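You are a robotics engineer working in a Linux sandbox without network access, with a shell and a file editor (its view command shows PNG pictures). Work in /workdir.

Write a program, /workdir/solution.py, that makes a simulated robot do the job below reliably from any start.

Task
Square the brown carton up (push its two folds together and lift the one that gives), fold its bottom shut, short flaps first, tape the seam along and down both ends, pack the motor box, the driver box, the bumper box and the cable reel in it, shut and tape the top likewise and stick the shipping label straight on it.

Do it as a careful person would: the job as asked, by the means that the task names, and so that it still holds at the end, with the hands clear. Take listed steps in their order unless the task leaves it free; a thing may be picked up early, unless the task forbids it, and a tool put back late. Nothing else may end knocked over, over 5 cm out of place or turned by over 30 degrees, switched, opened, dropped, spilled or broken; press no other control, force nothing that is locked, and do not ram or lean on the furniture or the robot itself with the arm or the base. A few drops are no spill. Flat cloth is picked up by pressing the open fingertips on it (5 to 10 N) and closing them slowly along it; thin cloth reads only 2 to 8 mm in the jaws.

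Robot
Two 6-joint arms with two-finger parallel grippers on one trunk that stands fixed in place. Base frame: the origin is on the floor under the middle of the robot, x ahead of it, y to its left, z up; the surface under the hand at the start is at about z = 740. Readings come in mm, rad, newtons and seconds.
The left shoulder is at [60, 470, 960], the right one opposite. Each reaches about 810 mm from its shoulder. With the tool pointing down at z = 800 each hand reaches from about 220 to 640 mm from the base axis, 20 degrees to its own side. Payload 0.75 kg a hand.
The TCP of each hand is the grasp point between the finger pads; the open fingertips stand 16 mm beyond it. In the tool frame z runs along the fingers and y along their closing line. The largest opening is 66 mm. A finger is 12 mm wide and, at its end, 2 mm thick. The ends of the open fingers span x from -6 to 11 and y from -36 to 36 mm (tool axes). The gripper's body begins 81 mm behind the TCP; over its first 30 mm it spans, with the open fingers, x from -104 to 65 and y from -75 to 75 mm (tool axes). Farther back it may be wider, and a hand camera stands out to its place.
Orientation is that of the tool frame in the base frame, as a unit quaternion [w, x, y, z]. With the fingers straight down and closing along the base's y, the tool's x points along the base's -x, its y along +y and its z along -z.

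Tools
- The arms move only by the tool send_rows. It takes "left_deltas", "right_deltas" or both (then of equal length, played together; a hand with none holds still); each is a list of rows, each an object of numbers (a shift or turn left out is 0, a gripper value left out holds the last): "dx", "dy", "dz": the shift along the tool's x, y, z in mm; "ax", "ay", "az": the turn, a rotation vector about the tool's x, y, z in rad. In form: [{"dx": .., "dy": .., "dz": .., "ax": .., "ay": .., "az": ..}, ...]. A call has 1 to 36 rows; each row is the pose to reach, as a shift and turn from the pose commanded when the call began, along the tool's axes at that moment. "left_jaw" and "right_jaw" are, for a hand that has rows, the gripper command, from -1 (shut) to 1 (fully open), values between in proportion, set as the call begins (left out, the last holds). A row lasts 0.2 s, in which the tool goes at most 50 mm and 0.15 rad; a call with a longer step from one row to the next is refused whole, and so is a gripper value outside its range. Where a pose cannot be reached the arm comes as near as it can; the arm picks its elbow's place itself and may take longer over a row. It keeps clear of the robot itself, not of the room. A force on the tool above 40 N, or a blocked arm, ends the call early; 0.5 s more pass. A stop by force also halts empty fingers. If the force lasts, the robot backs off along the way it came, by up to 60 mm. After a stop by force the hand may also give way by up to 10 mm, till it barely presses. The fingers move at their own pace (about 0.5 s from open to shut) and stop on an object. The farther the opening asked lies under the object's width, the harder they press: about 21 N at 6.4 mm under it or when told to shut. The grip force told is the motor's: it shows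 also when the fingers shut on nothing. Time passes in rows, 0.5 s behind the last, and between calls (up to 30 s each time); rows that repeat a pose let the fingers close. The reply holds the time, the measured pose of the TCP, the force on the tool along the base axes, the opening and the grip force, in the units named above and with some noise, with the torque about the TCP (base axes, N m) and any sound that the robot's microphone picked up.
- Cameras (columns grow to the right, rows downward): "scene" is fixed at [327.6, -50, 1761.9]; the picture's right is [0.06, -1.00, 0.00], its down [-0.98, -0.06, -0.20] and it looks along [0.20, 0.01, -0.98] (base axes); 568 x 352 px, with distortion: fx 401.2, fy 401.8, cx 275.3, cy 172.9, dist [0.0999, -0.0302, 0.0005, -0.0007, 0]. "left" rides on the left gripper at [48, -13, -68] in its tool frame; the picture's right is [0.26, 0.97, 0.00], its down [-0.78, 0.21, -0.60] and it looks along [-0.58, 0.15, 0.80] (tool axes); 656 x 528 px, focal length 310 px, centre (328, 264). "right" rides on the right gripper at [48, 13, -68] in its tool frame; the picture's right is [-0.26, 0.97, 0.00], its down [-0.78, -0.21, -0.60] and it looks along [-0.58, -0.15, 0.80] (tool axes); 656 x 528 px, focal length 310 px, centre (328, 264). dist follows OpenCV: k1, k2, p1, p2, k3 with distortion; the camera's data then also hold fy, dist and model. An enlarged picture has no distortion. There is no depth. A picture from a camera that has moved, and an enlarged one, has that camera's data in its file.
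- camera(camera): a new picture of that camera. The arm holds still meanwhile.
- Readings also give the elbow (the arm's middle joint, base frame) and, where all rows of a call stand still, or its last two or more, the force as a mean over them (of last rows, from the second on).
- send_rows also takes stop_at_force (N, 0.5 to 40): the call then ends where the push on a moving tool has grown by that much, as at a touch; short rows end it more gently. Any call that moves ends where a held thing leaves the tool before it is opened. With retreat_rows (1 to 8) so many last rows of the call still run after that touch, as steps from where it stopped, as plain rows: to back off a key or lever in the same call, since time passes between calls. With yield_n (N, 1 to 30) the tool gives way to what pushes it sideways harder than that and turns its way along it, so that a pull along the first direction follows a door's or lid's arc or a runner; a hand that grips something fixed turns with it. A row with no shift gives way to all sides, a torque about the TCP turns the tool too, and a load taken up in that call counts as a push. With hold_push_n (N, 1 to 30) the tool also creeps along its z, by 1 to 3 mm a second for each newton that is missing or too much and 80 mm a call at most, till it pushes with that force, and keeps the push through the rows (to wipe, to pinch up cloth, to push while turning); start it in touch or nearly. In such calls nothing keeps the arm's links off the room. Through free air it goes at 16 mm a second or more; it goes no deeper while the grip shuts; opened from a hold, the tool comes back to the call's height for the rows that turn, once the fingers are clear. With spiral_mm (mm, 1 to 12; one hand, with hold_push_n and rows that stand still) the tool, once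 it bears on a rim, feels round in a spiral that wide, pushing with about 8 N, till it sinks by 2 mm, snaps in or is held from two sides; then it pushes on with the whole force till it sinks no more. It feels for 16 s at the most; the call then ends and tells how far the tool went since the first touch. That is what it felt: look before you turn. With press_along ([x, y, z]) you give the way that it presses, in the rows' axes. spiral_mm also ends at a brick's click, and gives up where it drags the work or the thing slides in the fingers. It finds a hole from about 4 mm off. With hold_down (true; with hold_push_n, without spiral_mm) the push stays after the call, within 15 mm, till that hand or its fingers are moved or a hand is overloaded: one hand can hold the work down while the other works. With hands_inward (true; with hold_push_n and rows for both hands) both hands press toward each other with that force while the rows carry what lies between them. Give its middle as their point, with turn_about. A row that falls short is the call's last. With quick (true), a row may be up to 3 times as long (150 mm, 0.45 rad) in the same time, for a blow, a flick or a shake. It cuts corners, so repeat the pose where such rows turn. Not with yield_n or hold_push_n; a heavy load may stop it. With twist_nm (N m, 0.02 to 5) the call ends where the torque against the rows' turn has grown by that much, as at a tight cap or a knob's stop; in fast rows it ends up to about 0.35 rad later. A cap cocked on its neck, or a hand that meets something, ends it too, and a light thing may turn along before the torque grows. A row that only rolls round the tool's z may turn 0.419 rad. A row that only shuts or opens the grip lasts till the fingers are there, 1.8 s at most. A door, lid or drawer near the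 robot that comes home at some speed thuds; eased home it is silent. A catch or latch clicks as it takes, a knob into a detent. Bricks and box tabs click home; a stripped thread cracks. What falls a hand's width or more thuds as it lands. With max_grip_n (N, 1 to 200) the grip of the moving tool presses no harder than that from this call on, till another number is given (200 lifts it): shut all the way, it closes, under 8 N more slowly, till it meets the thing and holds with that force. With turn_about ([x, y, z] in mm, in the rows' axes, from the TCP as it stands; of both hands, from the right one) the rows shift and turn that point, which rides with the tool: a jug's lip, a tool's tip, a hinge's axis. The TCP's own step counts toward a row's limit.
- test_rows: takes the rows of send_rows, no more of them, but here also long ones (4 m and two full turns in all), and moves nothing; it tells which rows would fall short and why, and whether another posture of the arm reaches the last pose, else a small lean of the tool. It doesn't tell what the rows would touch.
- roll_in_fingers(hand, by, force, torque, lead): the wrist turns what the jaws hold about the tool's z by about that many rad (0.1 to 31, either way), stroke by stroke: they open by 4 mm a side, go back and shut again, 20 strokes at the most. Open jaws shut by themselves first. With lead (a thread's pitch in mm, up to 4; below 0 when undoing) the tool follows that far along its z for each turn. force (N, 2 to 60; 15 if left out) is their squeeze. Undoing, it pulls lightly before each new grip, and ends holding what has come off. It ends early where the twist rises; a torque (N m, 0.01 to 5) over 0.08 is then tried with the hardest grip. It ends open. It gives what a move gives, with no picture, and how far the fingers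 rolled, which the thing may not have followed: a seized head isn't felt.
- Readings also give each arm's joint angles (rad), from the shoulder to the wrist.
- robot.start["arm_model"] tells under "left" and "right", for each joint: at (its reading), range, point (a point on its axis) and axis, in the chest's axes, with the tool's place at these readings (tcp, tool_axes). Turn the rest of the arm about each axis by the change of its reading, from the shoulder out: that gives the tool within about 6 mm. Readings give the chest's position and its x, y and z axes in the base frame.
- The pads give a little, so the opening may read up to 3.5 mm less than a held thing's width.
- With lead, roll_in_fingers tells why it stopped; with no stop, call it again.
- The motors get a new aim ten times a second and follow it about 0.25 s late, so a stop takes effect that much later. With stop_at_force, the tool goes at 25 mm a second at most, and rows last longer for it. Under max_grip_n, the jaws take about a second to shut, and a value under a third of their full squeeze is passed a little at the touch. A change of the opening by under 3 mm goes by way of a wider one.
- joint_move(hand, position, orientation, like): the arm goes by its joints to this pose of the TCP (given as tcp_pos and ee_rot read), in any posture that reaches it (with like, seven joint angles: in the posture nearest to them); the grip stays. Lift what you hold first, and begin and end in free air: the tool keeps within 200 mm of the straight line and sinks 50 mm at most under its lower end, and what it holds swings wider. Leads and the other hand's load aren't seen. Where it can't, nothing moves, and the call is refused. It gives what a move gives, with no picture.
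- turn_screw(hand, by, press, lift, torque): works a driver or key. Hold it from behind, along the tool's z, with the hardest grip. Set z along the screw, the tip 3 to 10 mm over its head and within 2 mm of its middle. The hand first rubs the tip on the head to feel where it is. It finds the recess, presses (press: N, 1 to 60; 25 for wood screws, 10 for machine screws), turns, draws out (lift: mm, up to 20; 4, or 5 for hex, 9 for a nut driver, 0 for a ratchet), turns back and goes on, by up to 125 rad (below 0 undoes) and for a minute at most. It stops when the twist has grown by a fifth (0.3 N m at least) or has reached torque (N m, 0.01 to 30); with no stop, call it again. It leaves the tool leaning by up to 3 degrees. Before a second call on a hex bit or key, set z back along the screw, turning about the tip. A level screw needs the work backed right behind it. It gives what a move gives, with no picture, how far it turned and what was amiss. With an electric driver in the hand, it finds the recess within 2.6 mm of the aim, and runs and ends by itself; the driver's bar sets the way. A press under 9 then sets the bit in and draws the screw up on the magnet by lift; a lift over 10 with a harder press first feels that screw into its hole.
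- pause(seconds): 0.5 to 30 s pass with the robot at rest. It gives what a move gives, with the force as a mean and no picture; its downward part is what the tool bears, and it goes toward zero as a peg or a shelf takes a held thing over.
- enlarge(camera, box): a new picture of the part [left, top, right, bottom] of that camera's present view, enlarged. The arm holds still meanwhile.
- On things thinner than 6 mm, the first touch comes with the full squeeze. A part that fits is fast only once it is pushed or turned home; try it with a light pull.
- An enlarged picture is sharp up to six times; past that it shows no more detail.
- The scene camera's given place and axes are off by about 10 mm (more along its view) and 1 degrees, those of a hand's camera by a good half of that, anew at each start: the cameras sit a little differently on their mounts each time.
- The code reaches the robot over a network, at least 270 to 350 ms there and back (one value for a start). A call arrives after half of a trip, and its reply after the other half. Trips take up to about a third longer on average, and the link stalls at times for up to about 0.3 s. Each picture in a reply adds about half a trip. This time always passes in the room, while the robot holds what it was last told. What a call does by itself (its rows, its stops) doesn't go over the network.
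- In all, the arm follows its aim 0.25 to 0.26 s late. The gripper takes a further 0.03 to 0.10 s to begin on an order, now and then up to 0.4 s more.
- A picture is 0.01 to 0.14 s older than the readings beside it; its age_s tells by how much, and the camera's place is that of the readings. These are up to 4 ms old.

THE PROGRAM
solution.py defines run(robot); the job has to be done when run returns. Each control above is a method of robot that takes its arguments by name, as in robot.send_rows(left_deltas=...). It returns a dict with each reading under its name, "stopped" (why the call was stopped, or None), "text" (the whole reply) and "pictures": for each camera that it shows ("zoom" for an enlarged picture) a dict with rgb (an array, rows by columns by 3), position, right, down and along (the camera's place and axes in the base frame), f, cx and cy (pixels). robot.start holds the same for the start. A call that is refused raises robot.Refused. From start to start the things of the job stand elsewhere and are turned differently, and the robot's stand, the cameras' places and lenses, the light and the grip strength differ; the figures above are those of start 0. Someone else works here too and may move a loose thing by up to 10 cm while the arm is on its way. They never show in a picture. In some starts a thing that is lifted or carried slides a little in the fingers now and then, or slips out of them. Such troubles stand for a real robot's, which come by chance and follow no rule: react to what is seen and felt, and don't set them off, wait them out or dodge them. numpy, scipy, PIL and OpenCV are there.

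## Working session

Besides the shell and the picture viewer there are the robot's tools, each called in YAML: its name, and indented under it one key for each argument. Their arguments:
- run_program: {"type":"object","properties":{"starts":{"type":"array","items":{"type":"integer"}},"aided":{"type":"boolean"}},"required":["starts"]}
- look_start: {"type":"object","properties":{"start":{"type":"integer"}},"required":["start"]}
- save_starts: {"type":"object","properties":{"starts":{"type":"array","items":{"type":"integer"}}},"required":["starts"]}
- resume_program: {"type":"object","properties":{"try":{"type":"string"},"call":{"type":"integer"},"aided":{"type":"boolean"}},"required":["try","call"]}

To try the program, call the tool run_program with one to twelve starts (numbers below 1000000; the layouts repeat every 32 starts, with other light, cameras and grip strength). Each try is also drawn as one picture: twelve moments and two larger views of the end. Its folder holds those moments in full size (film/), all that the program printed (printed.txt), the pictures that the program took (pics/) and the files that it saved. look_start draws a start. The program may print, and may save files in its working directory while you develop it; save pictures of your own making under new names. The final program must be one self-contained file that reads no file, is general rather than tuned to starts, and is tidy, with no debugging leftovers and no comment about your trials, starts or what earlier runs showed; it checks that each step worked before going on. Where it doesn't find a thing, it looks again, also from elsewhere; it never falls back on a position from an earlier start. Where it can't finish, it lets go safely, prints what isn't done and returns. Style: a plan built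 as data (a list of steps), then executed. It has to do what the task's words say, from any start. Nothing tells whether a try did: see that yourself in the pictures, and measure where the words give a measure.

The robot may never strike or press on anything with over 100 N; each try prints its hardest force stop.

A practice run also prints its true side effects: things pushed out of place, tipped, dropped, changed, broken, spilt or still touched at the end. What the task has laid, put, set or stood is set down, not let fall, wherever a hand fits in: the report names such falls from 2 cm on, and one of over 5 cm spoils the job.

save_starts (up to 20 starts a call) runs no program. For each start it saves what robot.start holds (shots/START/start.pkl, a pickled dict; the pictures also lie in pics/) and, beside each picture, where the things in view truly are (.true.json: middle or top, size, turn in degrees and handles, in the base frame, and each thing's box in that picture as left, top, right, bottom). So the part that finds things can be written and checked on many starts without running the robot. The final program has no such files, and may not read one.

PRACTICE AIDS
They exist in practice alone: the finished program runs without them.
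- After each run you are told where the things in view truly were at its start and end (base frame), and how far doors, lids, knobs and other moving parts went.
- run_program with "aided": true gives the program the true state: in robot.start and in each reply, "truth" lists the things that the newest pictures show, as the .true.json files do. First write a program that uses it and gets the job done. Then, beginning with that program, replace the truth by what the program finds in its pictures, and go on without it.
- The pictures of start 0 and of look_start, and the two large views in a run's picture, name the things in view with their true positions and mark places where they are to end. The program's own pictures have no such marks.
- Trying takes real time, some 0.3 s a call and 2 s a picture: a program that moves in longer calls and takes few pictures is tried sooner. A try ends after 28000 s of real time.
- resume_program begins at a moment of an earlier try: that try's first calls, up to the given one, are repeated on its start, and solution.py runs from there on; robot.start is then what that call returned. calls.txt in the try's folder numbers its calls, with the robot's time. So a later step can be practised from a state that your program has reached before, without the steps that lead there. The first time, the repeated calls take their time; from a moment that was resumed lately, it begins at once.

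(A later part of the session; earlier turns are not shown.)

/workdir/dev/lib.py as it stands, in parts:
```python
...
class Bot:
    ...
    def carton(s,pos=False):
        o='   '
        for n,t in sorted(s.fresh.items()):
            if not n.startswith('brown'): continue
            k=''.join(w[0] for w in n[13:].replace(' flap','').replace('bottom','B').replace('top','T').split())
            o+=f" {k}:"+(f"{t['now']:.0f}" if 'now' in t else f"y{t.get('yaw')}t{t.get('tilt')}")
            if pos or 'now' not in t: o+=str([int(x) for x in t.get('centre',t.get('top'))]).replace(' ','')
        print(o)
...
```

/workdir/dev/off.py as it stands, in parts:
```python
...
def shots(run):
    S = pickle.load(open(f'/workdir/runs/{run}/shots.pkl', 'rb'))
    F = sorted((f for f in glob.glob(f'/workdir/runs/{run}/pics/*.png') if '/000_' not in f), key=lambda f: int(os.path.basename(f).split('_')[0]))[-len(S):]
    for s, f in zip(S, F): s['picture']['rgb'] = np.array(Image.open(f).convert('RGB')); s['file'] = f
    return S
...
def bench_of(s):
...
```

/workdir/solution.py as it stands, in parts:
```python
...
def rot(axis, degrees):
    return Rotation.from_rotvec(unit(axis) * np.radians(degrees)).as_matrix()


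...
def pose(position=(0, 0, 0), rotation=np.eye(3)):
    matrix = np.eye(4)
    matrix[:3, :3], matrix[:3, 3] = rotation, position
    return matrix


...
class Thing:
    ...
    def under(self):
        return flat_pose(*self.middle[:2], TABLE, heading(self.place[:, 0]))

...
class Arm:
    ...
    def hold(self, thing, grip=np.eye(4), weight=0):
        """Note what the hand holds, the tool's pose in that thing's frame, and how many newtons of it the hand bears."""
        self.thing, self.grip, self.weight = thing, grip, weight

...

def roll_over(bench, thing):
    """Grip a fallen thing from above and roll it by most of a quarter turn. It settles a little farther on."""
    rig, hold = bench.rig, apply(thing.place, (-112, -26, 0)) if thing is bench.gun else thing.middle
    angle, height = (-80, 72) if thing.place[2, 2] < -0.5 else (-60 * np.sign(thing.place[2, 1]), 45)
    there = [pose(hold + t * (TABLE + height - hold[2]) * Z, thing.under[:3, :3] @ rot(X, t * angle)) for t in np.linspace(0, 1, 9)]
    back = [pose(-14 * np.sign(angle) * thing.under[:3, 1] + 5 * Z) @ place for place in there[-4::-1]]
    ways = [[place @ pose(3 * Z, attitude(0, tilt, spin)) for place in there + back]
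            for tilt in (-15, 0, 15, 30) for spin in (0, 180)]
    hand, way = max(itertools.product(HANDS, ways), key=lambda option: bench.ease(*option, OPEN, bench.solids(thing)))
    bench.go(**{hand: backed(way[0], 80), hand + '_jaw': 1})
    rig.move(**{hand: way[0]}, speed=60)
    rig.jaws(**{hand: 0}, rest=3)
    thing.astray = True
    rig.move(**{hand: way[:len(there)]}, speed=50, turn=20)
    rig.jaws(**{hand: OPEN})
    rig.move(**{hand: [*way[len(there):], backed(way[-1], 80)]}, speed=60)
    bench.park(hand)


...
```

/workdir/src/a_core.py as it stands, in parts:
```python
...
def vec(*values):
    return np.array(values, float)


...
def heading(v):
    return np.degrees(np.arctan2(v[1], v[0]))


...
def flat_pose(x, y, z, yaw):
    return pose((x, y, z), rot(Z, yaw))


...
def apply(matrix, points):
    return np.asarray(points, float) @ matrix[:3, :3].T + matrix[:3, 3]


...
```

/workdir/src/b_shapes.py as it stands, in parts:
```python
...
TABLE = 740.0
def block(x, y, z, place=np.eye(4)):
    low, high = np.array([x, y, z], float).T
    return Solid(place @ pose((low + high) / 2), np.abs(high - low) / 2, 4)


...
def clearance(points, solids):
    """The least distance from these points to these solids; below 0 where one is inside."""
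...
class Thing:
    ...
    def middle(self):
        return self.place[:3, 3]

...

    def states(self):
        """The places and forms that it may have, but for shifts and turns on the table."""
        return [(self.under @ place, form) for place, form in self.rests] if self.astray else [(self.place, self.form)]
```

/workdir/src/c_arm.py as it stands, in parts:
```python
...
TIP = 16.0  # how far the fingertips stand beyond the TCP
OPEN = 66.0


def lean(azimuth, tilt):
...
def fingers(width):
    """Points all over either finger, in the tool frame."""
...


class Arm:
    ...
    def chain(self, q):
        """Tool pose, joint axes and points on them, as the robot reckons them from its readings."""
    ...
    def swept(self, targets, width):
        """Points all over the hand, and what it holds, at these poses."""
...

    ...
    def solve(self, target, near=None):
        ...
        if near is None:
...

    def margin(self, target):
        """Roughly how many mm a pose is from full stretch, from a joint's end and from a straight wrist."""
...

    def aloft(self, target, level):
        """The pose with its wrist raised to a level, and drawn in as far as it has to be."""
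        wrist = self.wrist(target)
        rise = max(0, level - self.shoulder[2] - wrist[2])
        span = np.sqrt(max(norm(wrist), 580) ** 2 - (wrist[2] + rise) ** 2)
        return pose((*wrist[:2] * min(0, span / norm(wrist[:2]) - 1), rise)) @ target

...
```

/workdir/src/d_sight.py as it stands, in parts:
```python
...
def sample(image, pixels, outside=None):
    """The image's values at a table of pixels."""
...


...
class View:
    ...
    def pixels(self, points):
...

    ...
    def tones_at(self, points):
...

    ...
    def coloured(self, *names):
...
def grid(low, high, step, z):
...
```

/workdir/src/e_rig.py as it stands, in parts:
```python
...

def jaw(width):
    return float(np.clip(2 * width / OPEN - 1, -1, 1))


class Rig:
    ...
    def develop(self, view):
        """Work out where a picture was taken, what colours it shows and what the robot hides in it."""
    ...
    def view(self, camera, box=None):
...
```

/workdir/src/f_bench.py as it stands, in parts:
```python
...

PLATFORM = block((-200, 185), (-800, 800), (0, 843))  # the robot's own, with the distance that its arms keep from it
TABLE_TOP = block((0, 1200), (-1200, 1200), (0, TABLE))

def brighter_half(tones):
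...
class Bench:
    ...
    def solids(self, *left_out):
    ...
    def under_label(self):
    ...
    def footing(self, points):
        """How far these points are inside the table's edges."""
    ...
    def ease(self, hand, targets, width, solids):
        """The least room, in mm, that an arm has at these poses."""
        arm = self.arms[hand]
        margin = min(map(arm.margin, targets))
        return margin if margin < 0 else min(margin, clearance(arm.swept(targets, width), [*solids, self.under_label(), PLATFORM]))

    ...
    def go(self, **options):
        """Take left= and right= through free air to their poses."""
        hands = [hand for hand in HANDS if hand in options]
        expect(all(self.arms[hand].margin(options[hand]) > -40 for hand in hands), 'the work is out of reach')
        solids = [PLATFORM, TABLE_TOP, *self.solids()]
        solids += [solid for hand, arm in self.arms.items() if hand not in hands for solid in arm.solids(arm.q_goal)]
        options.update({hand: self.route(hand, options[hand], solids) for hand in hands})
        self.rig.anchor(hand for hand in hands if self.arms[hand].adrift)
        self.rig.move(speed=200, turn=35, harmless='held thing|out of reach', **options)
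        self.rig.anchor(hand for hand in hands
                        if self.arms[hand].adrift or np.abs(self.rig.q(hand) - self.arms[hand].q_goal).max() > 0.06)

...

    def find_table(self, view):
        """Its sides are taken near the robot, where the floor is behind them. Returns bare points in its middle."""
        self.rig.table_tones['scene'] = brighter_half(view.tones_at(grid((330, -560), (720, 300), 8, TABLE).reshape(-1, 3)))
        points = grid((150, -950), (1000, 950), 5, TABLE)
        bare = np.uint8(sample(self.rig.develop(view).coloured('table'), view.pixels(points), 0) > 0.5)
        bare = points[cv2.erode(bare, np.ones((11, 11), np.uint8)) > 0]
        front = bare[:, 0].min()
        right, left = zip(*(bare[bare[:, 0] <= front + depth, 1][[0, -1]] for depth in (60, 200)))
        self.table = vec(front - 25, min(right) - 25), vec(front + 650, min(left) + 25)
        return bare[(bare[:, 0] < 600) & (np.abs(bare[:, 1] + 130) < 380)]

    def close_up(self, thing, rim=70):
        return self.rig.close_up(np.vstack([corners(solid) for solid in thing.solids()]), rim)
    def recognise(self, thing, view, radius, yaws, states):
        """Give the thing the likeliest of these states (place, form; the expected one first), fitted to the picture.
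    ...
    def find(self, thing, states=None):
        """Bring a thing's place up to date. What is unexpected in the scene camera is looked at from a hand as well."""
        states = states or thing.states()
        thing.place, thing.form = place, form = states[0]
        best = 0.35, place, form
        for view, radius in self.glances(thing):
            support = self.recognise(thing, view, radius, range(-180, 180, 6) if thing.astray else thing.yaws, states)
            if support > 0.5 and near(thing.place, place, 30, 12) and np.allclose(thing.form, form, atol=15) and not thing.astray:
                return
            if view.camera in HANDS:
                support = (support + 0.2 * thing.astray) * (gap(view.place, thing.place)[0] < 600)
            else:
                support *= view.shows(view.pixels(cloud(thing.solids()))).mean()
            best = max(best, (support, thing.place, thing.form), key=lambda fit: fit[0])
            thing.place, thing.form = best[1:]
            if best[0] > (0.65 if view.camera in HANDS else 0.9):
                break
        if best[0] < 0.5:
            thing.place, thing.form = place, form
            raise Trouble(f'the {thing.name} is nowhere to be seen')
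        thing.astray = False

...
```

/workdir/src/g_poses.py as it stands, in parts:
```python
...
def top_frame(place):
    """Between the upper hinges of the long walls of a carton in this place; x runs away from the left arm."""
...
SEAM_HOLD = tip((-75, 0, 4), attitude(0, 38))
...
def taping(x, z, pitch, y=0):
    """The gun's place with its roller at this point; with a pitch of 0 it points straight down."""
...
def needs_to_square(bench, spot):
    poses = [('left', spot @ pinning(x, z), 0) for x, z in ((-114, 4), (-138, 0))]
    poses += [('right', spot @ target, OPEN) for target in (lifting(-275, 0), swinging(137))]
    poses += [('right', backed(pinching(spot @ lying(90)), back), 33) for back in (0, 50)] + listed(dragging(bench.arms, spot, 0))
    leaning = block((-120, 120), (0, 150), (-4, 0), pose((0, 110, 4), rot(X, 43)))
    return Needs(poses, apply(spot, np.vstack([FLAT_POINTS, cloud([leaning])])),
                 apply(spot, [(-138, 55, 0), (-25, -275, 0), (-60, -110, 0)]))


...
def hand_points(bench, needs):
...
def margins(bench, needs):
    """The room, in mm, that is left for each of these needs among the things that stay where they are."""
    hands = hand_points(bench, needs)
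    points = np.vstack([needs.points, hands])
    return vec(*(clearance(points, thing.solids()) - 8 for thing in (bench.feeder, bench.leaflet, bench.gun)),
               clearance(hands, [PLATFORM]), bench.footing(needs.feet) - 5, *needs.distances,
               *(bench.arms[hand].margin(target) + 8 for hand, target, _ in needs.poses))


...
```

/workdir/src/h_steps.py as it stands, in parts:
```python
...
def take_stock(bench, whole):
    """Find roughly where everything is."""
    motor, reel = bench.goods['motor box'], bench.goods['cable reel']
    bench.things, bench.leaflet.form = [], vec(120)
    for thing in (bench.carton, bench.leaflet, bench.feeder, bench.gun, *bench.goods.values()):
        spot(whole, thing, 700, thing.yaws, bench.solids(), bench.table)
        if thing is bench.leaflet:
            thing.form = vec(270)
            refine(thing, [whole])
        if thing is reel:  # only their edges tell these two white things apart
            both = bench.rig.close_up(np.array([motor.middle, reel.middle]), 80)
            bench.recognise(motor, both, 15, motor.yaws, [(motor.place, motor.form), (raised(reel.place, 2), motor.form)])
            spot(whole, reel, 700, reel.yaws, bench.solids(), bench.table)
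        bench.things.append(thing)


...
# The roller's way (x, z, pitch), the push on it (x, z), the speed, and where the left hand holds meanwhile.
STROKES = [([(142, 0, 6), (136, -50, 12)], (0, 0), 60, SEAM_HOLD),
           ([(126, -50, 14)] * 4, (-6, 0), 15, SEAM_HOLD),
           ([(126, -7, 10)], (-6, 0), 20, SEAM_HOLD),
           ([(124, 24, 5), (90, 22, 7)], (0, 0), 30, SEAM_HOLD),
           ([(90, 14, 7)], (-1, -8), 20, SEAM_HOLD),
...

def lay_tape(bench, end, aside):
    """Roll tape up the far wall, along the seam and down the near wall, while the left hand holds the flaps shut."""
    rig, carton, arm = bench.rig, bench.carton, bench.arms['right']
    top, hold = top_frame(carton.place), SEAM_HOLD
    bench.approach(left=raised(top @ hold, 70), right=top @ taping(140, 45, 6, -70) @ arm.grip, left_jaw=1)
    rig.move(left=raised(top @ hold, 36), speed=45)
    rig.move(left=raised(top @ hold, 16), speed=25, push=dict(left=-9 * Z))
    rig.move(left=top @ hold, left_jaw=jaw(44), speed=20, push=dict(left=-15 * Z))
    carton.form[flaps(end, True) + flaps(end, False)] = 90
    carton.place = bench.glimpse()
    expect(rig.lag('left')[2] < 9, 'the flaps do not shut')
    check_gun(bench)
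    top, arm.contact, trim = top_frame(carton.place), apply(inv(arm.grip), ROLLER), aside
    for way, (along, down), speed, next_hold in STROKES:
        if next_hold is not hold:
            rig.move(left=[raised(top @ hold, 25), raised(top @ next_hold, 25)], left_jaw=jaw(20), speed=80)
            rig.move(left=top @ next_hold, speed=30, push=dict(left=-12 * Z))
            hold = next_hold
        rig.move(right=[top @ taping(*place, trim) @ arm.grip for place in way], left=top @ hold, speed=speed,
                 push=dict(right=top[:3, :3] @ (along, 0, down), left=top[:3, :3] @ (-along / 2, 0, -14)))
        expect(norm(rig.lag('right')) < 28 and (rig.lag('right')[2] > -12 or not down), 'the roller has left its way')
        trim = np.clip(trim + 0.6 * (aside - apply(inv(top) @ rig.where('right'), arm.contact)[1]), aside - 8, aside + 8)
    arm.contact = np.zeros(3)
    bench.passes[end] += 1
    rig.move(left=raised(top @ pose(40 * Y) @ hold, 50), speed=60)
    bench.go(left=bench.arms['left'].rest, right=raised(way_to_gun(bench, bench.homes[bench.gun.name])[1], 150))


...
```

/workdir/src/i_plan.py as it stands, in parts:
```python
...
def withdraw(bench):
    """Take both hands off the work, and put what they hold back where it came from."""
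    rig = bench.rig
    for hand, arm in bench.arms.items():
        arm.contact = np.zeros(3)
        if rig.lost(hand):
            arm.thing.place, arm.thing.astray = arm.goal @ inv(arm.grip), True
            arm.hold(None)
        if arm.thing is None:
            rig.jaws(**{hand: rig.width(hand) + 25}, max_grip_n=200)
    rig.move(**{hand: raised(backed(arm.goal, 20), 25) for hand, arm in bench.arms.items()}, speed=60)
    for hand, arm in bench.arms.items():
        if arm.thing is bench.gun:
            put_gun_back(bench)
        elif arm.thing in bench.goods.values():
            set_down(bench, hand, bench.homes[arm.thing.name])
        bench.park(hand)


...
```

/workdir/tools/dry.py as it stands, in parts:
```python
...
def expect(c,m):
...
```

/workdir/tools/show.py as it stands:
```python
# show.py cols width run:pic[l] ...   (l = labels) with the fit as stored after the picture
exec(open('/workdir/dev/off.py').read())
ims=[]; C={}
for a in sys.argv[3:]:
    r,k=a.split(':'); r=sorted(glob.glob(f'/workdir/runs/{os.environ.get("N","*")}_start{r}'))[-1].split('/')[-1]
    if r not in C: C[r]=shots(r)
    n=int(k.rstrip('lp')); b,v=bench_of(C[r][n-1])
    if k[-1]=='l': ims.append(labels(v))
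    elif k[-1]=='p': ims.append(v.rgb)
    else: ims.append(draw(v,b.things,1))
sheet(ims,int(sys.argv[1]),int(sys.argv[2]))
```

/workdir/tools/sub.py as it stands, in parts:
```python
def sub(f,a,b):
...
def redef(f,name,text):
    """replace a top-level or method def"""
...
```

```bash
cd /workdir && grep -n -A4 "^STROKES" dev/bak/src074/h_steps.py dev/bak/src068/h_steps.py | cut -c1-150; python - <<'E'
exec(open('/workdir/dev/off.py').read())
for R in sorted(glob.glob('runs/08[01]_start*')):
    S=pickle.load(open(R+'/shots.pkl','rb')); C=[s for s in S if s['by'].startswith('check_hold') and s['camera']=='right' and s['reading']['right_tcp_pos'][2]>1030]
    o=R.split('start')[-1]
    for s in C[:2]:
        s['picture']['rgb']=np.zeros((528,656,3),np.uint8); b,v=bench_of(s); arm=b.arms['right']; top=top_frame(b.carton.place)
        o+=' | h%.0f'%heading(top[:,0])+str([int(min(arm.margin(top@taping(x,z,p,5)@arm.grip) for x,z in ((136,-50),(126,-7)))) for p in (12,20,28,36,44)])+str([int(min(b.ease('right',[top@taping(x,z,p,5)@arm.grip],22,b.solids(b.carton)) for x,z in ((136,-50),(126,-7)))) for p in (28,)])
    print(o)
E
```

```text
dev/bak/src074/h_steps.py:439:STROKES = [([(142, 0, 16), (136, -50, 20)], (0, 0), 60, SEAM_HOLD),
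dev/bak/src074/h_steps.py-440-           ([(126, -50, 24)] * 4, (-6, 0), 15, SEAM_HOLD),
dev/bak/src074/h_steps.py-441-           ([(126, -7, 20)], (-6, 0), 20, SEAM_HOLD),
dev/bak/src074/h_steps.py-442-           ([(124, 24, 15), (90, 22, 12)], (0, 0), 30, SEAM_HOLD),
dev/bak/src074/h_steps.py-443-           ([(90, 14, 12)], (-1, -8), 20, SEAM_HOLD),
--
dev/bak/src068/h_steps.py:402:STROKES = [([(142, 0, 16), (136, -42, 20)], (0, 0), 60, SEAM_HOLD),
dev/bak/src068/h_steps.py-403-           ([(126, -42, 24)] * 4, (-6, 0), 15, SEAM_HOLD),
dev/bak/src068/h_steps.py-404-           ([(126, -6, 20)], (-6, 0), 20, SEAM_HOLD),
dev/bak/src068/h_steps.py-405-           ([(124, 24, 15), (90, 22, 12)], (0, 0), 30, SEAM_HOLD),
dev/bak/src068/h_steps.py-406-           ([(90, 14, 12)], (-1, -8), 20, SEAM_HOLD),
102 | h-39[25, 7, -8, -24, -38][-8] | h-43[72, 59, 41, 23, 3][17]
113 | h-42[23, 9, -4, -18, -30][-4] | h-45[71, 54, 37, 20, 2][37]
128 | h-37[-2, -20, -37, -52, -67][-37] | h-44[61, 44, 26, 9, -9][26]
24 | h-41[16, 0, -15, -30, -43][-15] | h-45[74, 63, 46, 29, 11][46]
25 | h-42[35, 21, 7, -5, -18][7] | h-41[64, 45, 26, 8, -12][26]
26 | h-37[16, -2, -20, -36, -50][-20] | h-41[69, 49, 30, 11, -9][30]
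27 | h-41[20, 5, -10, -24, -37][-10] | h-41[60, 41, 22, 3, -16][22]
29 | h-37[6, -11, -29, -45, -59][-29] | h-39[48, 28, 8, -11, -32][8]
30 | h-40[14, -2, -17, -32, -45][-17] | h-45[69, 52, 34, 17, 0][34]
31
77 | h-43[31, 17, 4, -7, -19][4] | h-44[69, 52, 35, 18, 0][35]
80
100 | h-38[7, -9, -26, -41, -54][-26] | h-41[57, 39, 20, 2, -17][20]
101 | h-42[34, 18, 3, -10, -24][3] | h-43[74, 62, 43, 25, 5][11]
107 | h-41[29, 13, 0, -13, -26][0] | h-43[70, 53, 36, 19, 0][36]
114 | h-44[65, 51, 38, 25, 13][32] | h-47[70, 84, 81, 65, 48][6]
117 | h-38[16, 0, -17, -33, -47][-17] | h-41[62, 43, 24, 5, -14][24]
125 | h-37[8, -9, -26, -42, -56][-26] | h-40[52, 32, 13, -4, -24][13]
130
168
31 | h-39[22, 4, -12, -27, -42][-12] | h-43[73, 54, 35, 16, -3][35]
80 | h-38[17, 0, -15, -30, -44][-15] | h-44[72, 56, 38, 21, 3][38]
97 | h-41[27, 11, -3, -17, -29][-3] | h-45[71, 62, 45, 28, 10][45]
99 | h-41[25, 10, -4, -17, -30][-4] | h-44[74, 56, 38, 21, 2][38]
```

```bash
cd /workdir && cat tools/sub.py; python - <<'E'
exec(open('/workdir/dev/off.py').read())
seen=set()
for R in sorted(glob.glob('runs/0[678]*_start*'))[::-1]:
    st=R.split('start')[-1]
    if st in seen or R<'runs/068' or not os.path.exists(R+'/shots.pkl'): continue
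    S=pickle.load(open(R+'/shots.pkl','rb'))
    if not S or not S[0]['by'].startswith('survey'): continue
    seen.add(st)
    F=sorted((f for f in glob.glob(f'{R}/pics/*.png') if '/000_' not in f), key=lambda f:int(os.path.basename(f).split('_')[0]))[-len(S):]
    s=S[0]; s['picture']['rgb']=np.array(Image.open(F[0]).convert('RGB'))
    try: b,v=bench_of(s)
    except Exception as e: print(st,'x'); continue
    b.find_table(v)
    points = grid((150, -950), (1000, 950), 5, TABLE)
    bare = np.uint8(sample(v.coloured('table'), v.pixels(points), 0) > 0.5)
    bare = points[cv2.erode(bare, np.ones((11, 11), np.uint8)) > 0]; front=bare[:,0].min()
    g=[x['reading']['right_gripper_force'] for x in S if x['by'].startswith('check_hold') and x['camera']=='right']
    print(st,int(st)%32,int(front),*[np.int32(bare[bare[:,0]<=front+d,1][[0,-1]]) for d in (60,200,300,400)],'grip',g[-1:] and round(g[-1]))
E
```

```text
def sub(f,a,b):
    import glob
    f=glob.glob(f'/workdir/src/{f}_*.py')[0] if len(f)==1 else f
    s=open(f).read(); assert s.count(a)==1,(f,a,s.count(a)); open(f,'w').write(s.replace(a,b))
def redef(f,name,text):
    """replace a top-level or method def"""
    import glob,re
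    f=glob.glob(f'/workdir/src/{f}_*.py')[0] if len(f)==1 else f
    L=open(f).read().split('\n'); i=[k for k,l in enumerate(L) if re.match(r'\s*(def|class) '+name+r'\b',l)]; assert len(i)==1,(name,i)
    i=i[0]; ind=len(L[i])-len(L[i].lstrip()); j=i+1
    while j<len(L) and (not L[j].strip() or len(L[j])-len(L[j].lstrip())>ind): j+=1
    while not L[j-1].strip(): j-=1
    if not text.strip():
        while j<len(L) and not L[j].strip(): j+=1
    open(f,'w').write('\n'.join(L[:i]+(text.strip('\n').split('\n') if text.strip() else [])+L[j:]))
99 3 245 [-735  405] [-735  405] [-735  405] [-745  405] grip 33
97 1 260 [-715  440] [-715  440] [-715  440] [-720  440] grip 33
80 16 305 [-415  365] [-470  365] [-470  365] [-645  365] grip 28
31 31 250 [-700  305] [-710  305] [-715  305] [-720  305] grip 21
168 8 300 [-95 445] [-95 445] [-300  445] [-475  445] grip []
130 2 250 [-500  365] [-515  370] [-515  370] [-515  370] grip []
125 29 285 [-215  450] [-345  450] [-375  450] [-460  450] grip 32
117 21 305 [-810  340] [-810  340] [-815  340] [-815  340] grip 32
114 18 260 [-590  400] [-645  400] [-670  405] [-695  410] grip 33
107 11 225 [-685  445] [-685  445] [-685  445] [-695  445] grip 33
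101 5 200 [-695  395] [-715  395] [-760  395] [-760  425] grip 20
100 4 340 [-380  365] [-465  365] [-465  365] [-525  370] grip 27
77 13 370 [ 35 405] [-435  405] [-435  405] [-530  405] grip 33
30 30 245 [-705  315] [-750  315] [-780  315] [-815  330] grip 26
29 29 285 [-695  450] [-695  455] [-695  455] [-700  455] grip 28
27 27 260 [-60 425] [-425  425] [-590  425] [-675  425] grip 25
26 26 305 [-725  410] [-725  410] [-725  415] [-725  415] grip 24
25 25 255 [-715  430] [-715  430] [-715  430] [-715  435] grip 33
24 24 290 [-805  350] [-805  355] [-805  355] [-805  355] grip 21
128 0 340 [-755  380] [-755  380] [-755  380] [-755  380] grip 32
113 17 270 [-695  450] [-695  450] [-695  455] [-705  520] grip 24
102 6 235 [-615  285] [-615  290] [-730  290] [-775  470] grip 25
96 0 350 [-745  425] [-745  645] [-745  945] [-745  945] grip 29
85 21 300 [-480  395] [-530  395] [-680  395] [-760  395] grip 33
70 6 210 [-770  265] [-770  270] [-805  270] [-810  280] grip 21
48 16 290 [-760  365] [-795  365] [-795  365] [-795  375] grip 30
3 3 250 [-720  430] [-720  430] [-720  430] [-720  430] grip 33
23 23 290 [-775  355] [-795  355] [-795  355] [-810  365] grip 32
20 20 230 [-655  460] [-685  460] [-685  460] [-690  460] grip 25
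150 22 280 [-720  410] [-725  455] [-730  455] [-730  455] grip 33
13 13 350 [-730  430] [-730  430] [-730  430] [-730  430] grip 26
124 28 300 [-485  360] [-485  365] [-620  380] [-670  380] grip 30
118 22 285 [-435  435] [-435  435] [-545  455] [-590  455] grip 24
32 0 150 [-950  345] [-950  460] [-950  540] [-950  620] grip []
22 22 150 [-580  780] [-580  795] [-580  810] [-580  820] grip []
51 19 310 [-645  470] [-665  470] [-670  470] [-670  470] grip 25
47 15 235 [-685  440] [-685  440] [-685  440] [-690  440] grip 33
46 14 320 [-835  295] [-840  295] [-845  295] [-845  295] grip 33
44 12 300 [-435  385] [-485  385] [-675  385] [-710  385] grip 33
41 9 300 [-840  315] [-840  315] [-840  315] [-840  315] grip 33
39 7 255 [-720  415] [-720  415] [-720  415] [-720  415] grip 23
```

```bash
cd /workdir && python - <<'E'
exec(open('tools/sub.py').read())
redef('f','find_table','''
    def find_table(self, view):
        """Its near left corner gives its place: there it is bare, with the floor behind it. Returns bare points in its middle."""
        self.rig.table_tones['scene'] = brighter_half(view.tones_at(grid((330, -560), (720, 300), 8, TABLE).reshape(-1, 3)))
        points = grid((150, -950), (1000, 950), 5, TABLE)
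        bare = np.uint8(sample(self.rig.develop(view).coloured('table'), view.pixels(points), 0) > 0.5)
        bare = points[cv2.erode(bare, np.ones((11, 11), np.uint8)) > 0]
        front = bare[:, 0].min() - 25
        left = bare[bare[:, 0] <= front + 85, 1].max() + 25
        self.table = vec(front, left - 1200), vec(front + 650, left)
        return bare[(bare[:, 0] < 600) & (np.abs(bare[:, 1] + 130) < 380)]
''')
sub('f','''PLATFORM = block((-200, 185), (-800, 800), (0, 843))  # the robot's own, with the distance that its arms keep from it
''','')
sub('c','''OPEN = 66.0
''','''OPEN = 66.0
PLATFORM = block((-200, 185), (-800, 800), (0, 843))  # the robot's own, with the distance that its arms keep from it
''')
sub('c','''    def aloft(self, target, level):''','''    def offing(self, targets, width):
        """How far these poses keep the hand from the platform, both in truth and as the robot reckons them."""
        return clearance(self.swept([*targets, *(self.chain(self.solve(target))[0] for target in targets)], width), [PLATFORM])

    def aloft(self, target, level):''')
sub('f','''        return margin if margin < 0 else min(margin, clearance(arm.swept(targets, width), [*solids, self.under_label(), PLATFORM]))''',
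'''        if margin < 0:
            return margin
        return min(margin, arm.offing(targets, width), clearance(arm.swept(targets, width), [*solids, self.under_label()]))''')
sub('g','''    hands = hand_points(bench, needs)
    points = np.vstack([needs.points, hands])
''','''    points = np.vstack([needs.points, hand_points(bench, needs)])
''')
sub('g','''               clearance(hands, [PLATFORM]), bench.footing(needs.feet) - 5, *needs.distances,
''','''               min(bench.arms[hand].offing([target], width) for hand, target, width in needs.poses),
               bench.footing(needs.feet) - 5, *needs.distances,
''')
sub('g','((-114, 4), (-138, 0))','((-114, 4), (-138, -4))')
sub('i','''for hand, arm in bench.arms.items()}, speed=60)''','''for hand, arm in bench.arms.items()}, speed=60, harmless=SHORT)''')
sub('f',"harmless='held thing|out of reach'","harmless=SHORT")
sub('e','''def jaw(width):''','''SHORT = 'held thing|out of reach'  # the stops that a move in free air goes on after


def jaw(width):''')
sub('h','''STROKES = [([(142, 0, 6), (136, -50, 12)], (0, 0), 60, SEAM_HOLD),
           ([(126, -50, 14)] * 4, (-6, 0), 15, SEAM_HOLD),
           ([(126, -7, 10)], (-6, 0), 20, SEAM_HOLD),
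           ([(124, 24, 5), (90, 22, 7)], (0, 0), 30, SEAM_HOLD),''','''STROKES = [([(142, 0, 22), (136, -50, 34)], (0, 0), 60, SEAM_HOLD),
           ([(126, -50, 34)] * 4, (-6, 0), 15, SEAM_HOLD),
           ([(126, -7, 34)], (-6, 0), 20, SEAM_HOLD),
           ([(124, 24, 20), (90, 22, 7)], (0, 0), 30, SEAM_HOLD),''')
sub('h','''def lay_tape(bench, end, aside):''','''def rolling(bench, top, x, z, pitch, y):
    """The hand with the roller at this point. The more the gun leans, reach allowing, the less a wall pries it in the fingers."""
    options = [top @ taping(x, z, angle, y) @ bench.arms['right'].grip for angle in (pitch, *range(pitch - 2, 4, -2))]
    return max(options, key=lambda option: min(1, bench.ease('right', [option], 22, bench.solids(bench.carton))))


def lay_tape(bench, end, aside):''')
sub('h','''[top @ taping(*place, trim) @ arm.grip for place in way]''','''[rolling(bench, top, *place, trim) for place in way]''')
E
grep -n "tidy\|gun" runs/081_start80/log.txt | tail -60 | cut -c1-170 | head -70
```

```text
236:   SEEN scene 0.96 tape gun [539,-526,769]
429:   SEEN scene 0.96 tape gun [538,-526,769] ERR [0.6,-5.5,0.0] yaw -0 tilt 0
430:  [327 t=805] take_gun:1699 |r [440,-547,842] e[-0.5,2.0,-1.9] F[1,0,1] w66
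432:   SEEN right 0.90 tape gun [538,-526,769] ERR [-0.2,-5.0,0.0] yaw -1 tilt 0
433:  [329 t=808] take_gun:1702 |r [462,-549,768] e[2.0,-0.8,1.1] F[-4,0,2] w66
434:  [330 t=813] take_gun:1703 |r [464,-549,768] e[4.1,-0.1,1.2] F[-2,0,3] w22
435:  [331 t=817] take_gun:1707 |r [517,-552,878] e[-0.5,-0.7,-2.9] F[-6,0,-4] w22
436:  [332 t=819] take_gun:1708 |r [518,-552,877] e[0.2,-1.1,-3.3] F[-6,0,-4] w22
437:  [333 t=820] take_gun:1710 |r [519,-552,912] e[1.8,-0.6,1.3] F[0,0,-8] w22
439:   HOLD [-4.3,0.1,-0.1] 1.4deg tape gun [597,-526,874] ERR [6.8,-2.4,0.9] yaw 1 tilt 36
449:   HOLD [-0.2,0.1,0.0] 0.1deg tape gun [553,-313,979] ERR [3.0,-0.6,-0.5] yaw -23 tilt 90
478:  [362 t=899] put_gun_back:1769 |r [510,-551,934] e[2.5,-0.4,-1.1] F[-8,1,-4] w22
479:  [363 t=900] put_gun_back:1770 |r [508,-551,897] e[0.0,-0.2,-3.5] F[0,0,-1] w22
480:   STOPPED 364 put_gun_back:1772 stopped in row 9 (right hand): the held thing left the tool; the commanded pose is now the measured one
481:  [364 t=903] put_gun_back:1772 |r [487,-548,858] e[0.0,0.0,0.0] F[-3,0,-1] w0
524:== 22 leave the tape gun in its place again call 396 t=998
527:   SEEN scene 0.58 tape gun [551,-562,769] ERR [71.9,-14.9,0.0] yaw -35 tilt 0
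531:   SEEN scene 0.31 tape gun [553,-563,767] ERR [17.1,30.6,-2.0] yaw -34 tilt 0
535:   SEEN right 0.67 tape gun [552,-560,769] ERR [70.9,-16.3,0.0] yaw -41 tilt 0
537:   SEEN scene 0.59 tape gun [551,-562,769] ERR [69.8,-19.0,0.0] yaw -42 tilt 0
538:  [406 t=1018] take_gun:1699 |r [626,-605,846] e[0.9,2.1,-0.9] F[-12,2,0] w66
540:   SEEN right 0.08 tape gun [551,-560,769] ERR [68.7,-18.7,0.0] yaw -44 tilt 0
541:   SEEN right 0.07 tape gun [551,-560,769] ERR [68.7,-18.7,0.0] yaw -44 tilt 0
542:FAILED the tape gun is not where it should be
548:== 22 leave the tape gun in its place again call 412 t=1029
551:   SEEN scene 0.96 tape gun [553,-563,767] ERR [57.6,-32.7,-2.0] yaw -42 tilt 0
555:   SEEN scene 0.96 tape gun [552,-563,767] ERR [57.3,-33.0,-2.0] yaw -42 tilt 0
559:   SEEN right 0.67 tape gun [550,-559,769] ERR [69.5,-15.7,0.0] yaw -40 tilt 0
561:   SEEN scene 0.61 tape gun [551,-562,769] ERR [69.6,-18.9,0.0] yaw -42 tilt 0
562:  [422 t=1047] take_gun:1699 |r [628,-608,847] e[2.8,-0.6,0.6] F[-12,3,0] w66
564:   SEEN right 0.11 tape gun [551,-561,769] ERR [68.6,-19.4,0.0] yaw -44 tilt 0
565:   SEEN right 0.10 tape gun [551,-561,769] ERR [68.6,-19.4,0.0] yaw -44 tilt 0
566:FAILED the tape gun is not where it should be
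572:== 22 leave the tape gun in its place again call 428 t=1058
575:   SEEN scene 0.96 tape gun [553,-563,767] ERR [57.6,-32.8,-2.0] yaw -42 tilt 0
579:   SEEN scene 0.96 tape gun [553,-563,767] ERR [57.8,-32.8,-2.0] yaw -41 tilt 0
583:   SEEN right 0.68 tape gun [550,-560,769] ERR [69.4,-16.6,0.0] yaw -41 tilt 0
585:   SEEN scene 0.63 tape gun [551,-561,769] ERR [69.8,-18.6,0.0] yaw -42 tilt 0
586:  [438 t=1075] take_gun:1699 |r [628,-607,849] e[2.1,-0.0,2.1] F[-12,2,0] w66
588:   SEEN right 0.11 tape gun [551,-561,769] ERR [69.1,-19.6,0.0] yaw -44 tilt 0
589:   SEEN right 0.10 tape gun [551,-561,769] ERR [69.1,-19.6,0.0] yaw -44 tilt 0
590:FAILED the tape gun is not where it should be
596:== 22 leave the tape gun in its place again call 444 t=1086
599:   SEEN scene 0.96 tape gun [553,-563,767] ERR [57.9,-32.5,-2.0] yaw -41 tilt 0
603:   SEEN scene 0.96 tape gun [553,-563,767] ERR [57.8,-32.8,-2.0] yaw -42 tilt 0
607:   SEEN right 0.69 tape gun [550,-560,769] ERR [69.4,-16.7,0.0] yaw -41 tilt 0
609:   SEEN scene 0.63 tape gun [551,-562,769] ERR [69.1,-19.6,0.0] yaw -44 tilt 0
610:  [454 t=1104] take_gun:1699 |r [626,-608,847] e[2.0,0.4,0.4] F[-12,3,0] w66
612:   SEEN right 0.09 tape gun [551,-561,769] ERR [68.8,-19.7,0.0] yaw -44 tilt 0
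613:   SEEN right 0.10 tape gun [551,-561,769] ERR [68.8,-19.7,0.0] yaw -44 tilt 0
614:FAILED the tape gun is not where it should be
620:== 22 leave the tape gun in its place again call 460 t=1115
623:   SEEN scene 0.96 tape gun [553,-563,767] ERR [57.4,-32.8,-2.0] yaw -42 tilt 0
627:   SEEN scene 0.96 tape gun [553,-563,767] ERR [57.3,-32.8,-2.0] yaw -42 tilt 0
631:   SEEN right 0.68 tape gun [550,-559,769] ERR [69.8,-15.6,0.0] yaw -41 tilt 0
633:   SEEN scene 0.62 tape gun [551,-562,769] ERR [69.6,-18.9,0.0] yaw -42 tilt 0
634:  [470 t=1133] take_gun:1699 |r [627,-605,846] e[1.7,2.4,-0.6] F[-12,2,-1] w66
636:   SEEN right 0.12 tape gun [551,-561,769] ERR [68.9,-19.1,0.0] yaw -43 tilt 0
637:   SEEN right 0.08 tape gun [551,-561,769] ERR [68.5,-19.8,0.0] yaw -44 tilt 0
638:FAILED the tape gun is not where it should be
```

```bash
cd /workdir && sed -n 524,542p runs/081_start80/log.txt | grep PIC; P=$(sed -n 524,542p runs/081_start80/log.txt | grep PIC | awk '{print "80:"$2}' | tr '\n' ' '); N=081 python tools/show.py 3 430 $P
```

```text
   PIC 122 n=398 scene find_flat:1336
   PIC 123 n=400 scene find_flat:1336
   PIC 124 n=401 scene find_flat:1336
   PIC 125 n=403 right overlook:952
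   PIC 126 n=405 scene find_flat:1336
   PIC 127 n=407 right confirm:991
```

View /workdir/v/a.png

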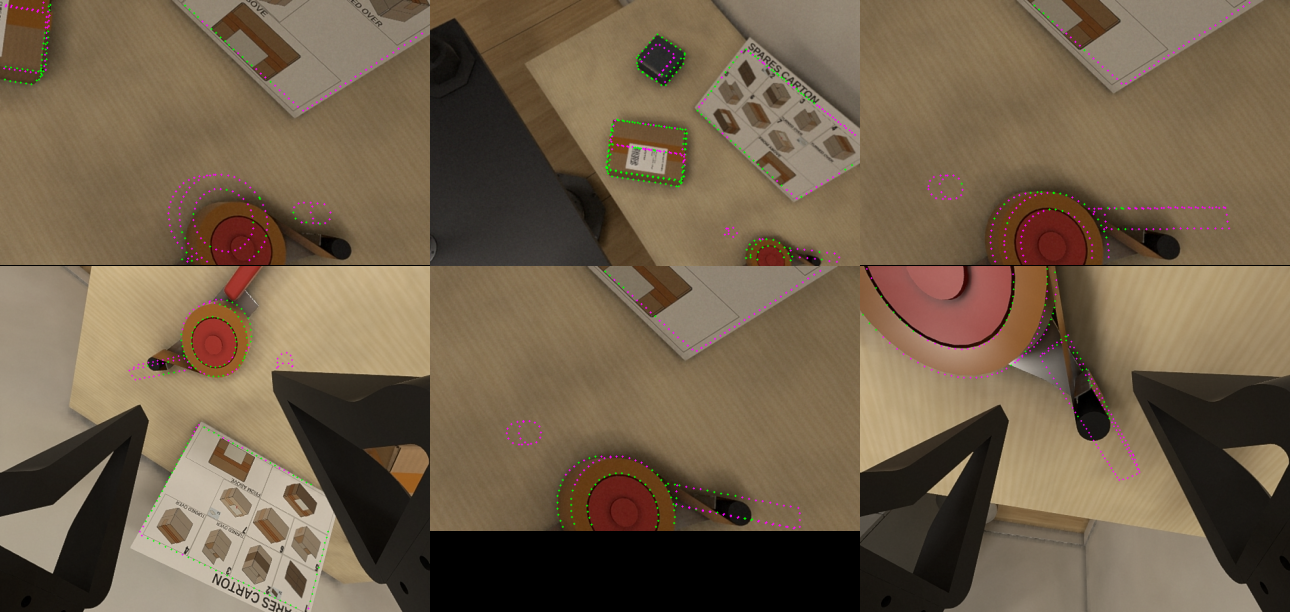

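```bash
cd /workdir && python - <<'E'
exec(open('tools/sub.py').read())
redef('b','states','''
    def states(self):
        """The places and forms that it may have, but for shifts on the table and its yaws."""
        if not self.astray:
            return [(self.place, self.form)]
        return [(self.under @ flat_pose(0, 0, 0, turn) @ place, form) for turn in (0, 120, 240) for place, form in self.rests]
''')
sub('f',"range(-180, 180, 6) if thing.astray else thing.yaws","thing.yaws")
E
python - <<'E'
exec(open('/workdir/dev/off.py').read())
for r in ('081_start80','081_start97','074_start85'):
  S=shots(r); n=0
  for k,s in enumerate(S):
    d=pickle.loads(s['state'])
    if ('tape gun' in d.get('fallen',()) or r[:3]=='074' and s['n']>263) and s['camera']!='scene' and n<4:
        b,v=bench_of(s); g=b.gun; g.astray=True; t=v.truth.get('red tape gun'); t0=time.time(); n+=1
        sup=b.recognise(g,v,300,g.yaws,g.states())
        print(r,k+1,s['by'],round(sup,2),g.middle,round(heading(g.place[:,0])),g.place[2,:3],t and (apply(g.place,(-36.5,-9.5,0))-t['centre'],t.get('yaw'),t.get('tilt')),round(time.time()-t0,1))
E
```

```text
081_start80 114 taped:1801 0.71 [ 545.7 -568.1  769. ] -4 [0. 0. 1.] None 1.2
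081_start80 115 taped:1801 -0.05 [ 315.3 -473.7  767. ] -92 [ 0.  0. -1.] None 1.2
081_start80 125 overlook:952 0.82 [ 551.5 -560.   769. ] -5 [0. 0. 1.] (array([ 1.3, -3. ,  0. ]), -5.0, 0) 1.3
081_start80 131 overlook:952 0.83 [ 550.1 -559.4  769. ] -5 [0. 0. 1.] (array([-0.1, -2.5,  0. ]), -5.0, 0) 1.2
074_start85 85 overlook:914 0.57 [ 583.8 -594.2  799.3] 24 [0.1 1.  0. ] (array([-0.3,  2.6, -0.6]), 25.0, 90) 1.3
074_start85 86 overlook:914 0.11 [ 727.7 -260.   767. ] -78 [ 0.  0. -1.] (array([177.3, 388.7, -19. ]), 25.0, 90) 1.1
074_start85 87 overlook:914 -0.03 [ 292.1 -264.8  793.7] -84 [ 0.4 -0.9  0. ] None 1.2
074_start85 88 overlook:914 0.42 [ 589.2 -608.   799.3] 19 [0.1 1.  0. ] (array([ 4.1, -8.6, -0.6]), 25.0, 90) 1.3
```

```bash
cd /workdir && cat tools/dry.py | head -60; cat tools/smoke.py
```

```text
# kinematic dry run of the plan: dry.py [layouts]
import sys
exec(open('/workdir/dev/lay.py').read().replace("if __name__=='__main__'","if 0"))
import traceback
def caller():
    for f in traceback.extract_stack()[::-1]:
        if f.filename.endswith(('h_steps.py','i_plan.py')): return f'{f.name}:{f.lineno}'
    return '-'
class Mock:
    class Refused(Exception): pass
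    def __getattr__(s,n):
        def f(**k):
            W['t']+=0.35+k.get('seconds',0.5)+0.2*len(k.get('left_deltas') or k.get('right_deltas') or []); W['n']+=1
            r=dict(B.rig.reading,stopped=None,text='',heard=['rip'])
            for h,a in B.arms.items():
                r[h+'_joint angles']=np.insert(a.q_goal,2,0)
                if h+'_jaw' in k: r[h+'_width']=(k[h+'_jaw']+1)*33 or (48 if 'pick' in caller() else 22 if 'take_gun' in caller() else 3 if 'stand_up' in caller() else 0)
            return r
        return f
def note(kind,v,lim):
    k=(kind,caller())
    if v<lim: N[k]=min(N.get(k,1e9),v)
FINE_BODY={h:cloud(Arm(h,(0,0,0)).body,12) for h in HANDS}
_cmd=Arm.command
def command(a,q,push):
    if B:
        note(f'jump {a.name[0]}{np.round(q[3:],1)}',-np.abs(q-a.q_goal).max(),-1); note(f'limit {a.name[0]}{np.minimum(q-Q_MIN,Q_MAX-q).argmin()}',np.minimum(q-Q_MIN,Q_MAX-q).min(),.02)
        P=a.swept([a.true_pose(q)],B.rig.width(a.name)); o=B.arms['left' if a.name=='right' else 'right']
        note('plat '+a.name[0],clearance(np.vstack([P,cloud(a.solids(q)[-2:-1],60)]),[PLATFORM]),-8)
        for t in B.things:
            if t is not a.thing and t is not o.thing and norm(t.middle-P.mean(0))<520:
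                own=t is B.carton or (t is B.gun and 'gun' in caller()) or (t is B.feeder and 'take_label' in caller()) or (t.name in B.goods and caller()[:3] in('pic','put','dra'))
                Q=apply(a.true_pose(q),FINE_BODY[a.name]) if own else P; S=t.solids(); c=clearance(Q,S)
                if c<3 and not(t is B.carton and caller()[:5] in("fold_","stand","carry","squar","drag_") and not any(f.name=='go' for f in traceback.extract_stack())):
                    j=np.argmin([clearance(Q,[x]) for x in S]); Q=Q[(np.abs(within(S[j],Q))-S[j].half).max(1)<3]; i=np.argmin([clearance(x[None],[S[j]]) for x in Q]); p=apply(inv(a.true_pose(q)),Q[i])
                    part=[n for n,x in zip(('rail','wrist','cam','back'),a.body) if clearance(p[None],[x])<.1] or ['fing']
                    note(f'{a.name[0]}.{part[0]}-{t.name.split()[-1]}{j}',c,2)
        R.setdefault(a.name,[]).append((P,a.solids(q)))
    return _cmd(a,q,push)
Arm.command=command
_call=Rig.call
def call(r,tool,**k):
    if R:
        n=max(map(len,R.values()))
        for h,a in B.arms.items(): R.setdefault(h,[(a.swept([a.goal],r.width(h)),a.solids(a.q_goal))]*n)
        for (p,s),(p2,s2) in zip(R['left'],R['right']):
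            if norm(p.mean(0)-p2.mean(0))<600: note('arms',min(clearance(p,s2),clearance(p2,s)),18)
        R.clear()
    return _call(r,tool,**k)
Rig.call=call
def find(b,t,states=None,**k):
    W['t']+=1
    if states: t.place,t.form=states[0]
Bench.find=find
Bench.approach=lambda b,**k:b.go(**k)
for n in 'confirm check_hold'.split(): setattr(Bench,n,lambda *a,**k:None)
exec(open('/workdir/dev/stubs.py').read())
def expect(c,m):
    if not c and m not in OKAY: note('EXPECT '+m,0,1)
def survey_(b):
# smoke.py RUN_start : run solution.py's survey (+clear the way until it needs new pictures) on recorded pictures
import os,sys,glob,pickle,numpy as np
from PIL import Image
run=sys.argv[1] if sys.argv[1:] else '068_start41'
S=pickle.load(open(f'/workdir/runs/{run}/shots.pkl','rb'))
F=sorted((f for f in glob.glob(f'/workdir/runs/{run}/pics/*.png') if '/000_' not in f),key=lambda f:int(os.path.basename(f).split('_')[0]))[-len(S):]
n1=pickle.loads(pickle.load(open(f'/workdir/runs/{run}/marks.pkl','rb'))[1])['n']
for s,f in zip(S,F): s['file']=f
S=[s for s in S if s['n']<=n1]
os.makedirs('/tmp/smoke',exist_ok=True); os.chdir('/tmp/smoke'); os.system('rm -f log.txt')
g={'__name__':'sol'}; exec(compile(open('/workdir/solution.py').read(),'solution.py','exec'),g)
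rigs=[]; old=g['Rig'].__init__
def init(r,robot): rigs.append(r); old(r,robot)
g['Rig'].__init__=init
def pic(s): return dict(s['picture'],rgb=np.array(Image.open(s['file']).convert('RGB')))
class Robot:
    class Refused(Exception): pass
    start=dict(S[0]['reading'],pictures=dict(scene=pic(S[0])))
    hands={h:iter([s for s in S if s['camera']==h]) for h in ('left','right')}
    def camera(r,camera):
        s=S[0] if camera=='scene' else next(r.hands[camera]); return dict(s['reading'],pictures={camera:pic(s)},truth=s['truth'])
    def enlarge(r,camera,box):
        v=rigs[0].scene; d=v.told[:3,:3]@np.append((np.add(box[:2],box[2:])/2-v.centre)/v.focal,1)
        s=max((s for s in S if s['camera']=='scene'),key=lambda s:np.dot(s['picture']['along'],d)); return dict(s['reading'],pictures=dict(zoom=pic(s)),truth=s['truth'])
    def send_rows(r,**k):
        return dict(rigs[0].reading,stopped=None,text='',**{h+'_joint angles':np.insert(a.q_goal,2,0) for h,a in rigs[0].arms.items()})
    joint_move=send_rows
if 'G' in g: g['G'].stop=1
else: del g['PLAN'][1:]
g['run'](Robot())
if "G" in g: print(g["versus"](g["G"].bench.gun,g["G"].truth))
```

```bash
cd /workdir && python - <<'E'
exec(open('tools/sub.py').read())
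sub('h','''    angle, height = (-80, 72) if thing.place[2, 2] < -0.5 else (-60 * np.sign(thing.place[2, 1]), 45)
    there = [pose(hold + t * (TABLE + height - hold[2]) * Z, thing.under[:3, :3] @ rot(X, t * angle)) for t in np.linspace(0, 1, 9)]
''','''    angle, rise = -60 * np.sign(thing.place[2, 1]), TABLE + 45 - hold[2]
    there = [pose(hold + t * rise * Z, thing.under[:3, :3] @ rot(X, t * angle)) for t in np.linspace(0, 1, 9)]
''')
sub('h','''            return
        roll_over(bench, thing)
''','''            return
        expect(thing.place[2, 2] > -0.5, f'the {thing.name} lies upside down')
        roll_over(bench, thing)
''')
import pickle
M=pickle.load(open('runs/074_start85/marks.pkl','rb'))
for k,v in M.items(): d=pickle.loads(v); print(k,d['n'],d['reading']['time'],list(d['bench']),d.get('fallen'))
E
grep -n "^==\|FAILED\|STOPPED" runs/074_start85/log.txt | tail -12 | cut -c1-150; ls -d runs/07[5-9]*; cat runs/079*/solution.py | tail -12; (timeout 500 python tools/dry.py 2 8 5 20 2>&1 | tail -20)
```

```text
0 0 0.0 ['table', 'spots', 'homes', 'passes'] None
1 31 52.9 ['table', 'spots', 'homes', 'passes'] None
2 94 201.6 ['table', 'spots', 'homes', 'passes'] None
3 102 221.1 ['table', 'spots', 'homes', 'passes'] None
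4 118 262.8 ['table', 'spots', 'homes', 'passes'] None
5 129 292.8 ['table', 'spots', 'homes', 'passes'] None
6 142 328.7 ['table', 'spots', 'homes', 'passes'] None
7 157 368.3 ['table', 'spots', 'homes', 'passes'] None
8 170 402.2 ['table', 'spots', 'homes', 'passes'] None
198:== 7 fold the long bottom flaps call 157 t=368
215:== 8 tape the bottom call 170 t=402
279:FAILED the tape has gaps
285:== 8 tape the bottom call 220 t=540
339:   STOPPED 256 lay_tape:1679 stopped in row 36 (right hand): the held thing left the tool; the commanded pose is now the measured one
341:FAILED a move was stopped: stopped in row 36 (right hand): the held thing left the tool; the commanded pose is now the measured one
347:== 8 tape the bottom call 263 t=653
374:FAILED the tape gun is nowhere to be seen
380:== 8 tape the bottom call 286 t=696
415:FAILED the tape gun is nowhere to be seen
421:== 8 tape the bottom call 315 t=752
456:FAILED the tape gun is nowhere to be seen
runs/075_start85
runs/076_start85
runs/077_start85
runs/078_start85
runs/079_start85
    c, h = (apply(inv(G.top), p)[1] for p in (g['centre'], g['handles'][0]))
    return f"true y {c + 1.5 * (c - h):.1f} (c {c:.1f}) read {fl(apply(inv(G.top) @ b.rig.where('right') @ inv(b.arms['right'].grip), ROLLER))} top {fl(G.top[:2, 3])}"
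G.resume={85:'074'}; G.tries=3; G.stop=10
def exp(b):
    g=b.gun
    if not b.passes[-1]:
        b.homes[g.name]=g.place; b.passes[-1]=2; g.fallen=True; b.carton.form[1:5]=90
        for h in HANDS: b.arms[h].adrift=True
        b.park(); b.find(g); say(versus(g), fl(g.place[:3,2]))
        g.place=pose(apply(g.place,(-112,-26,0)),g.place[:3,:3]@rot(X,180))@pose((112,26,0)); roll_over(b,g)
        say('B at call',G.n)
FULL[8]=('exp',exp)
2 t=904 n=266 [[444, -152, -38], [372, -20, -68]] limit r1@carry:323 0.0014
8 t=837 n=246 [[444, -110, -42], [402, 10, -62]] 
5 t=903 n=267 [[438, -122, -43], [384, -2, -66]] 
20 t=885 n=264 [[444, -110, -43], [408, 22, -59]] 
```

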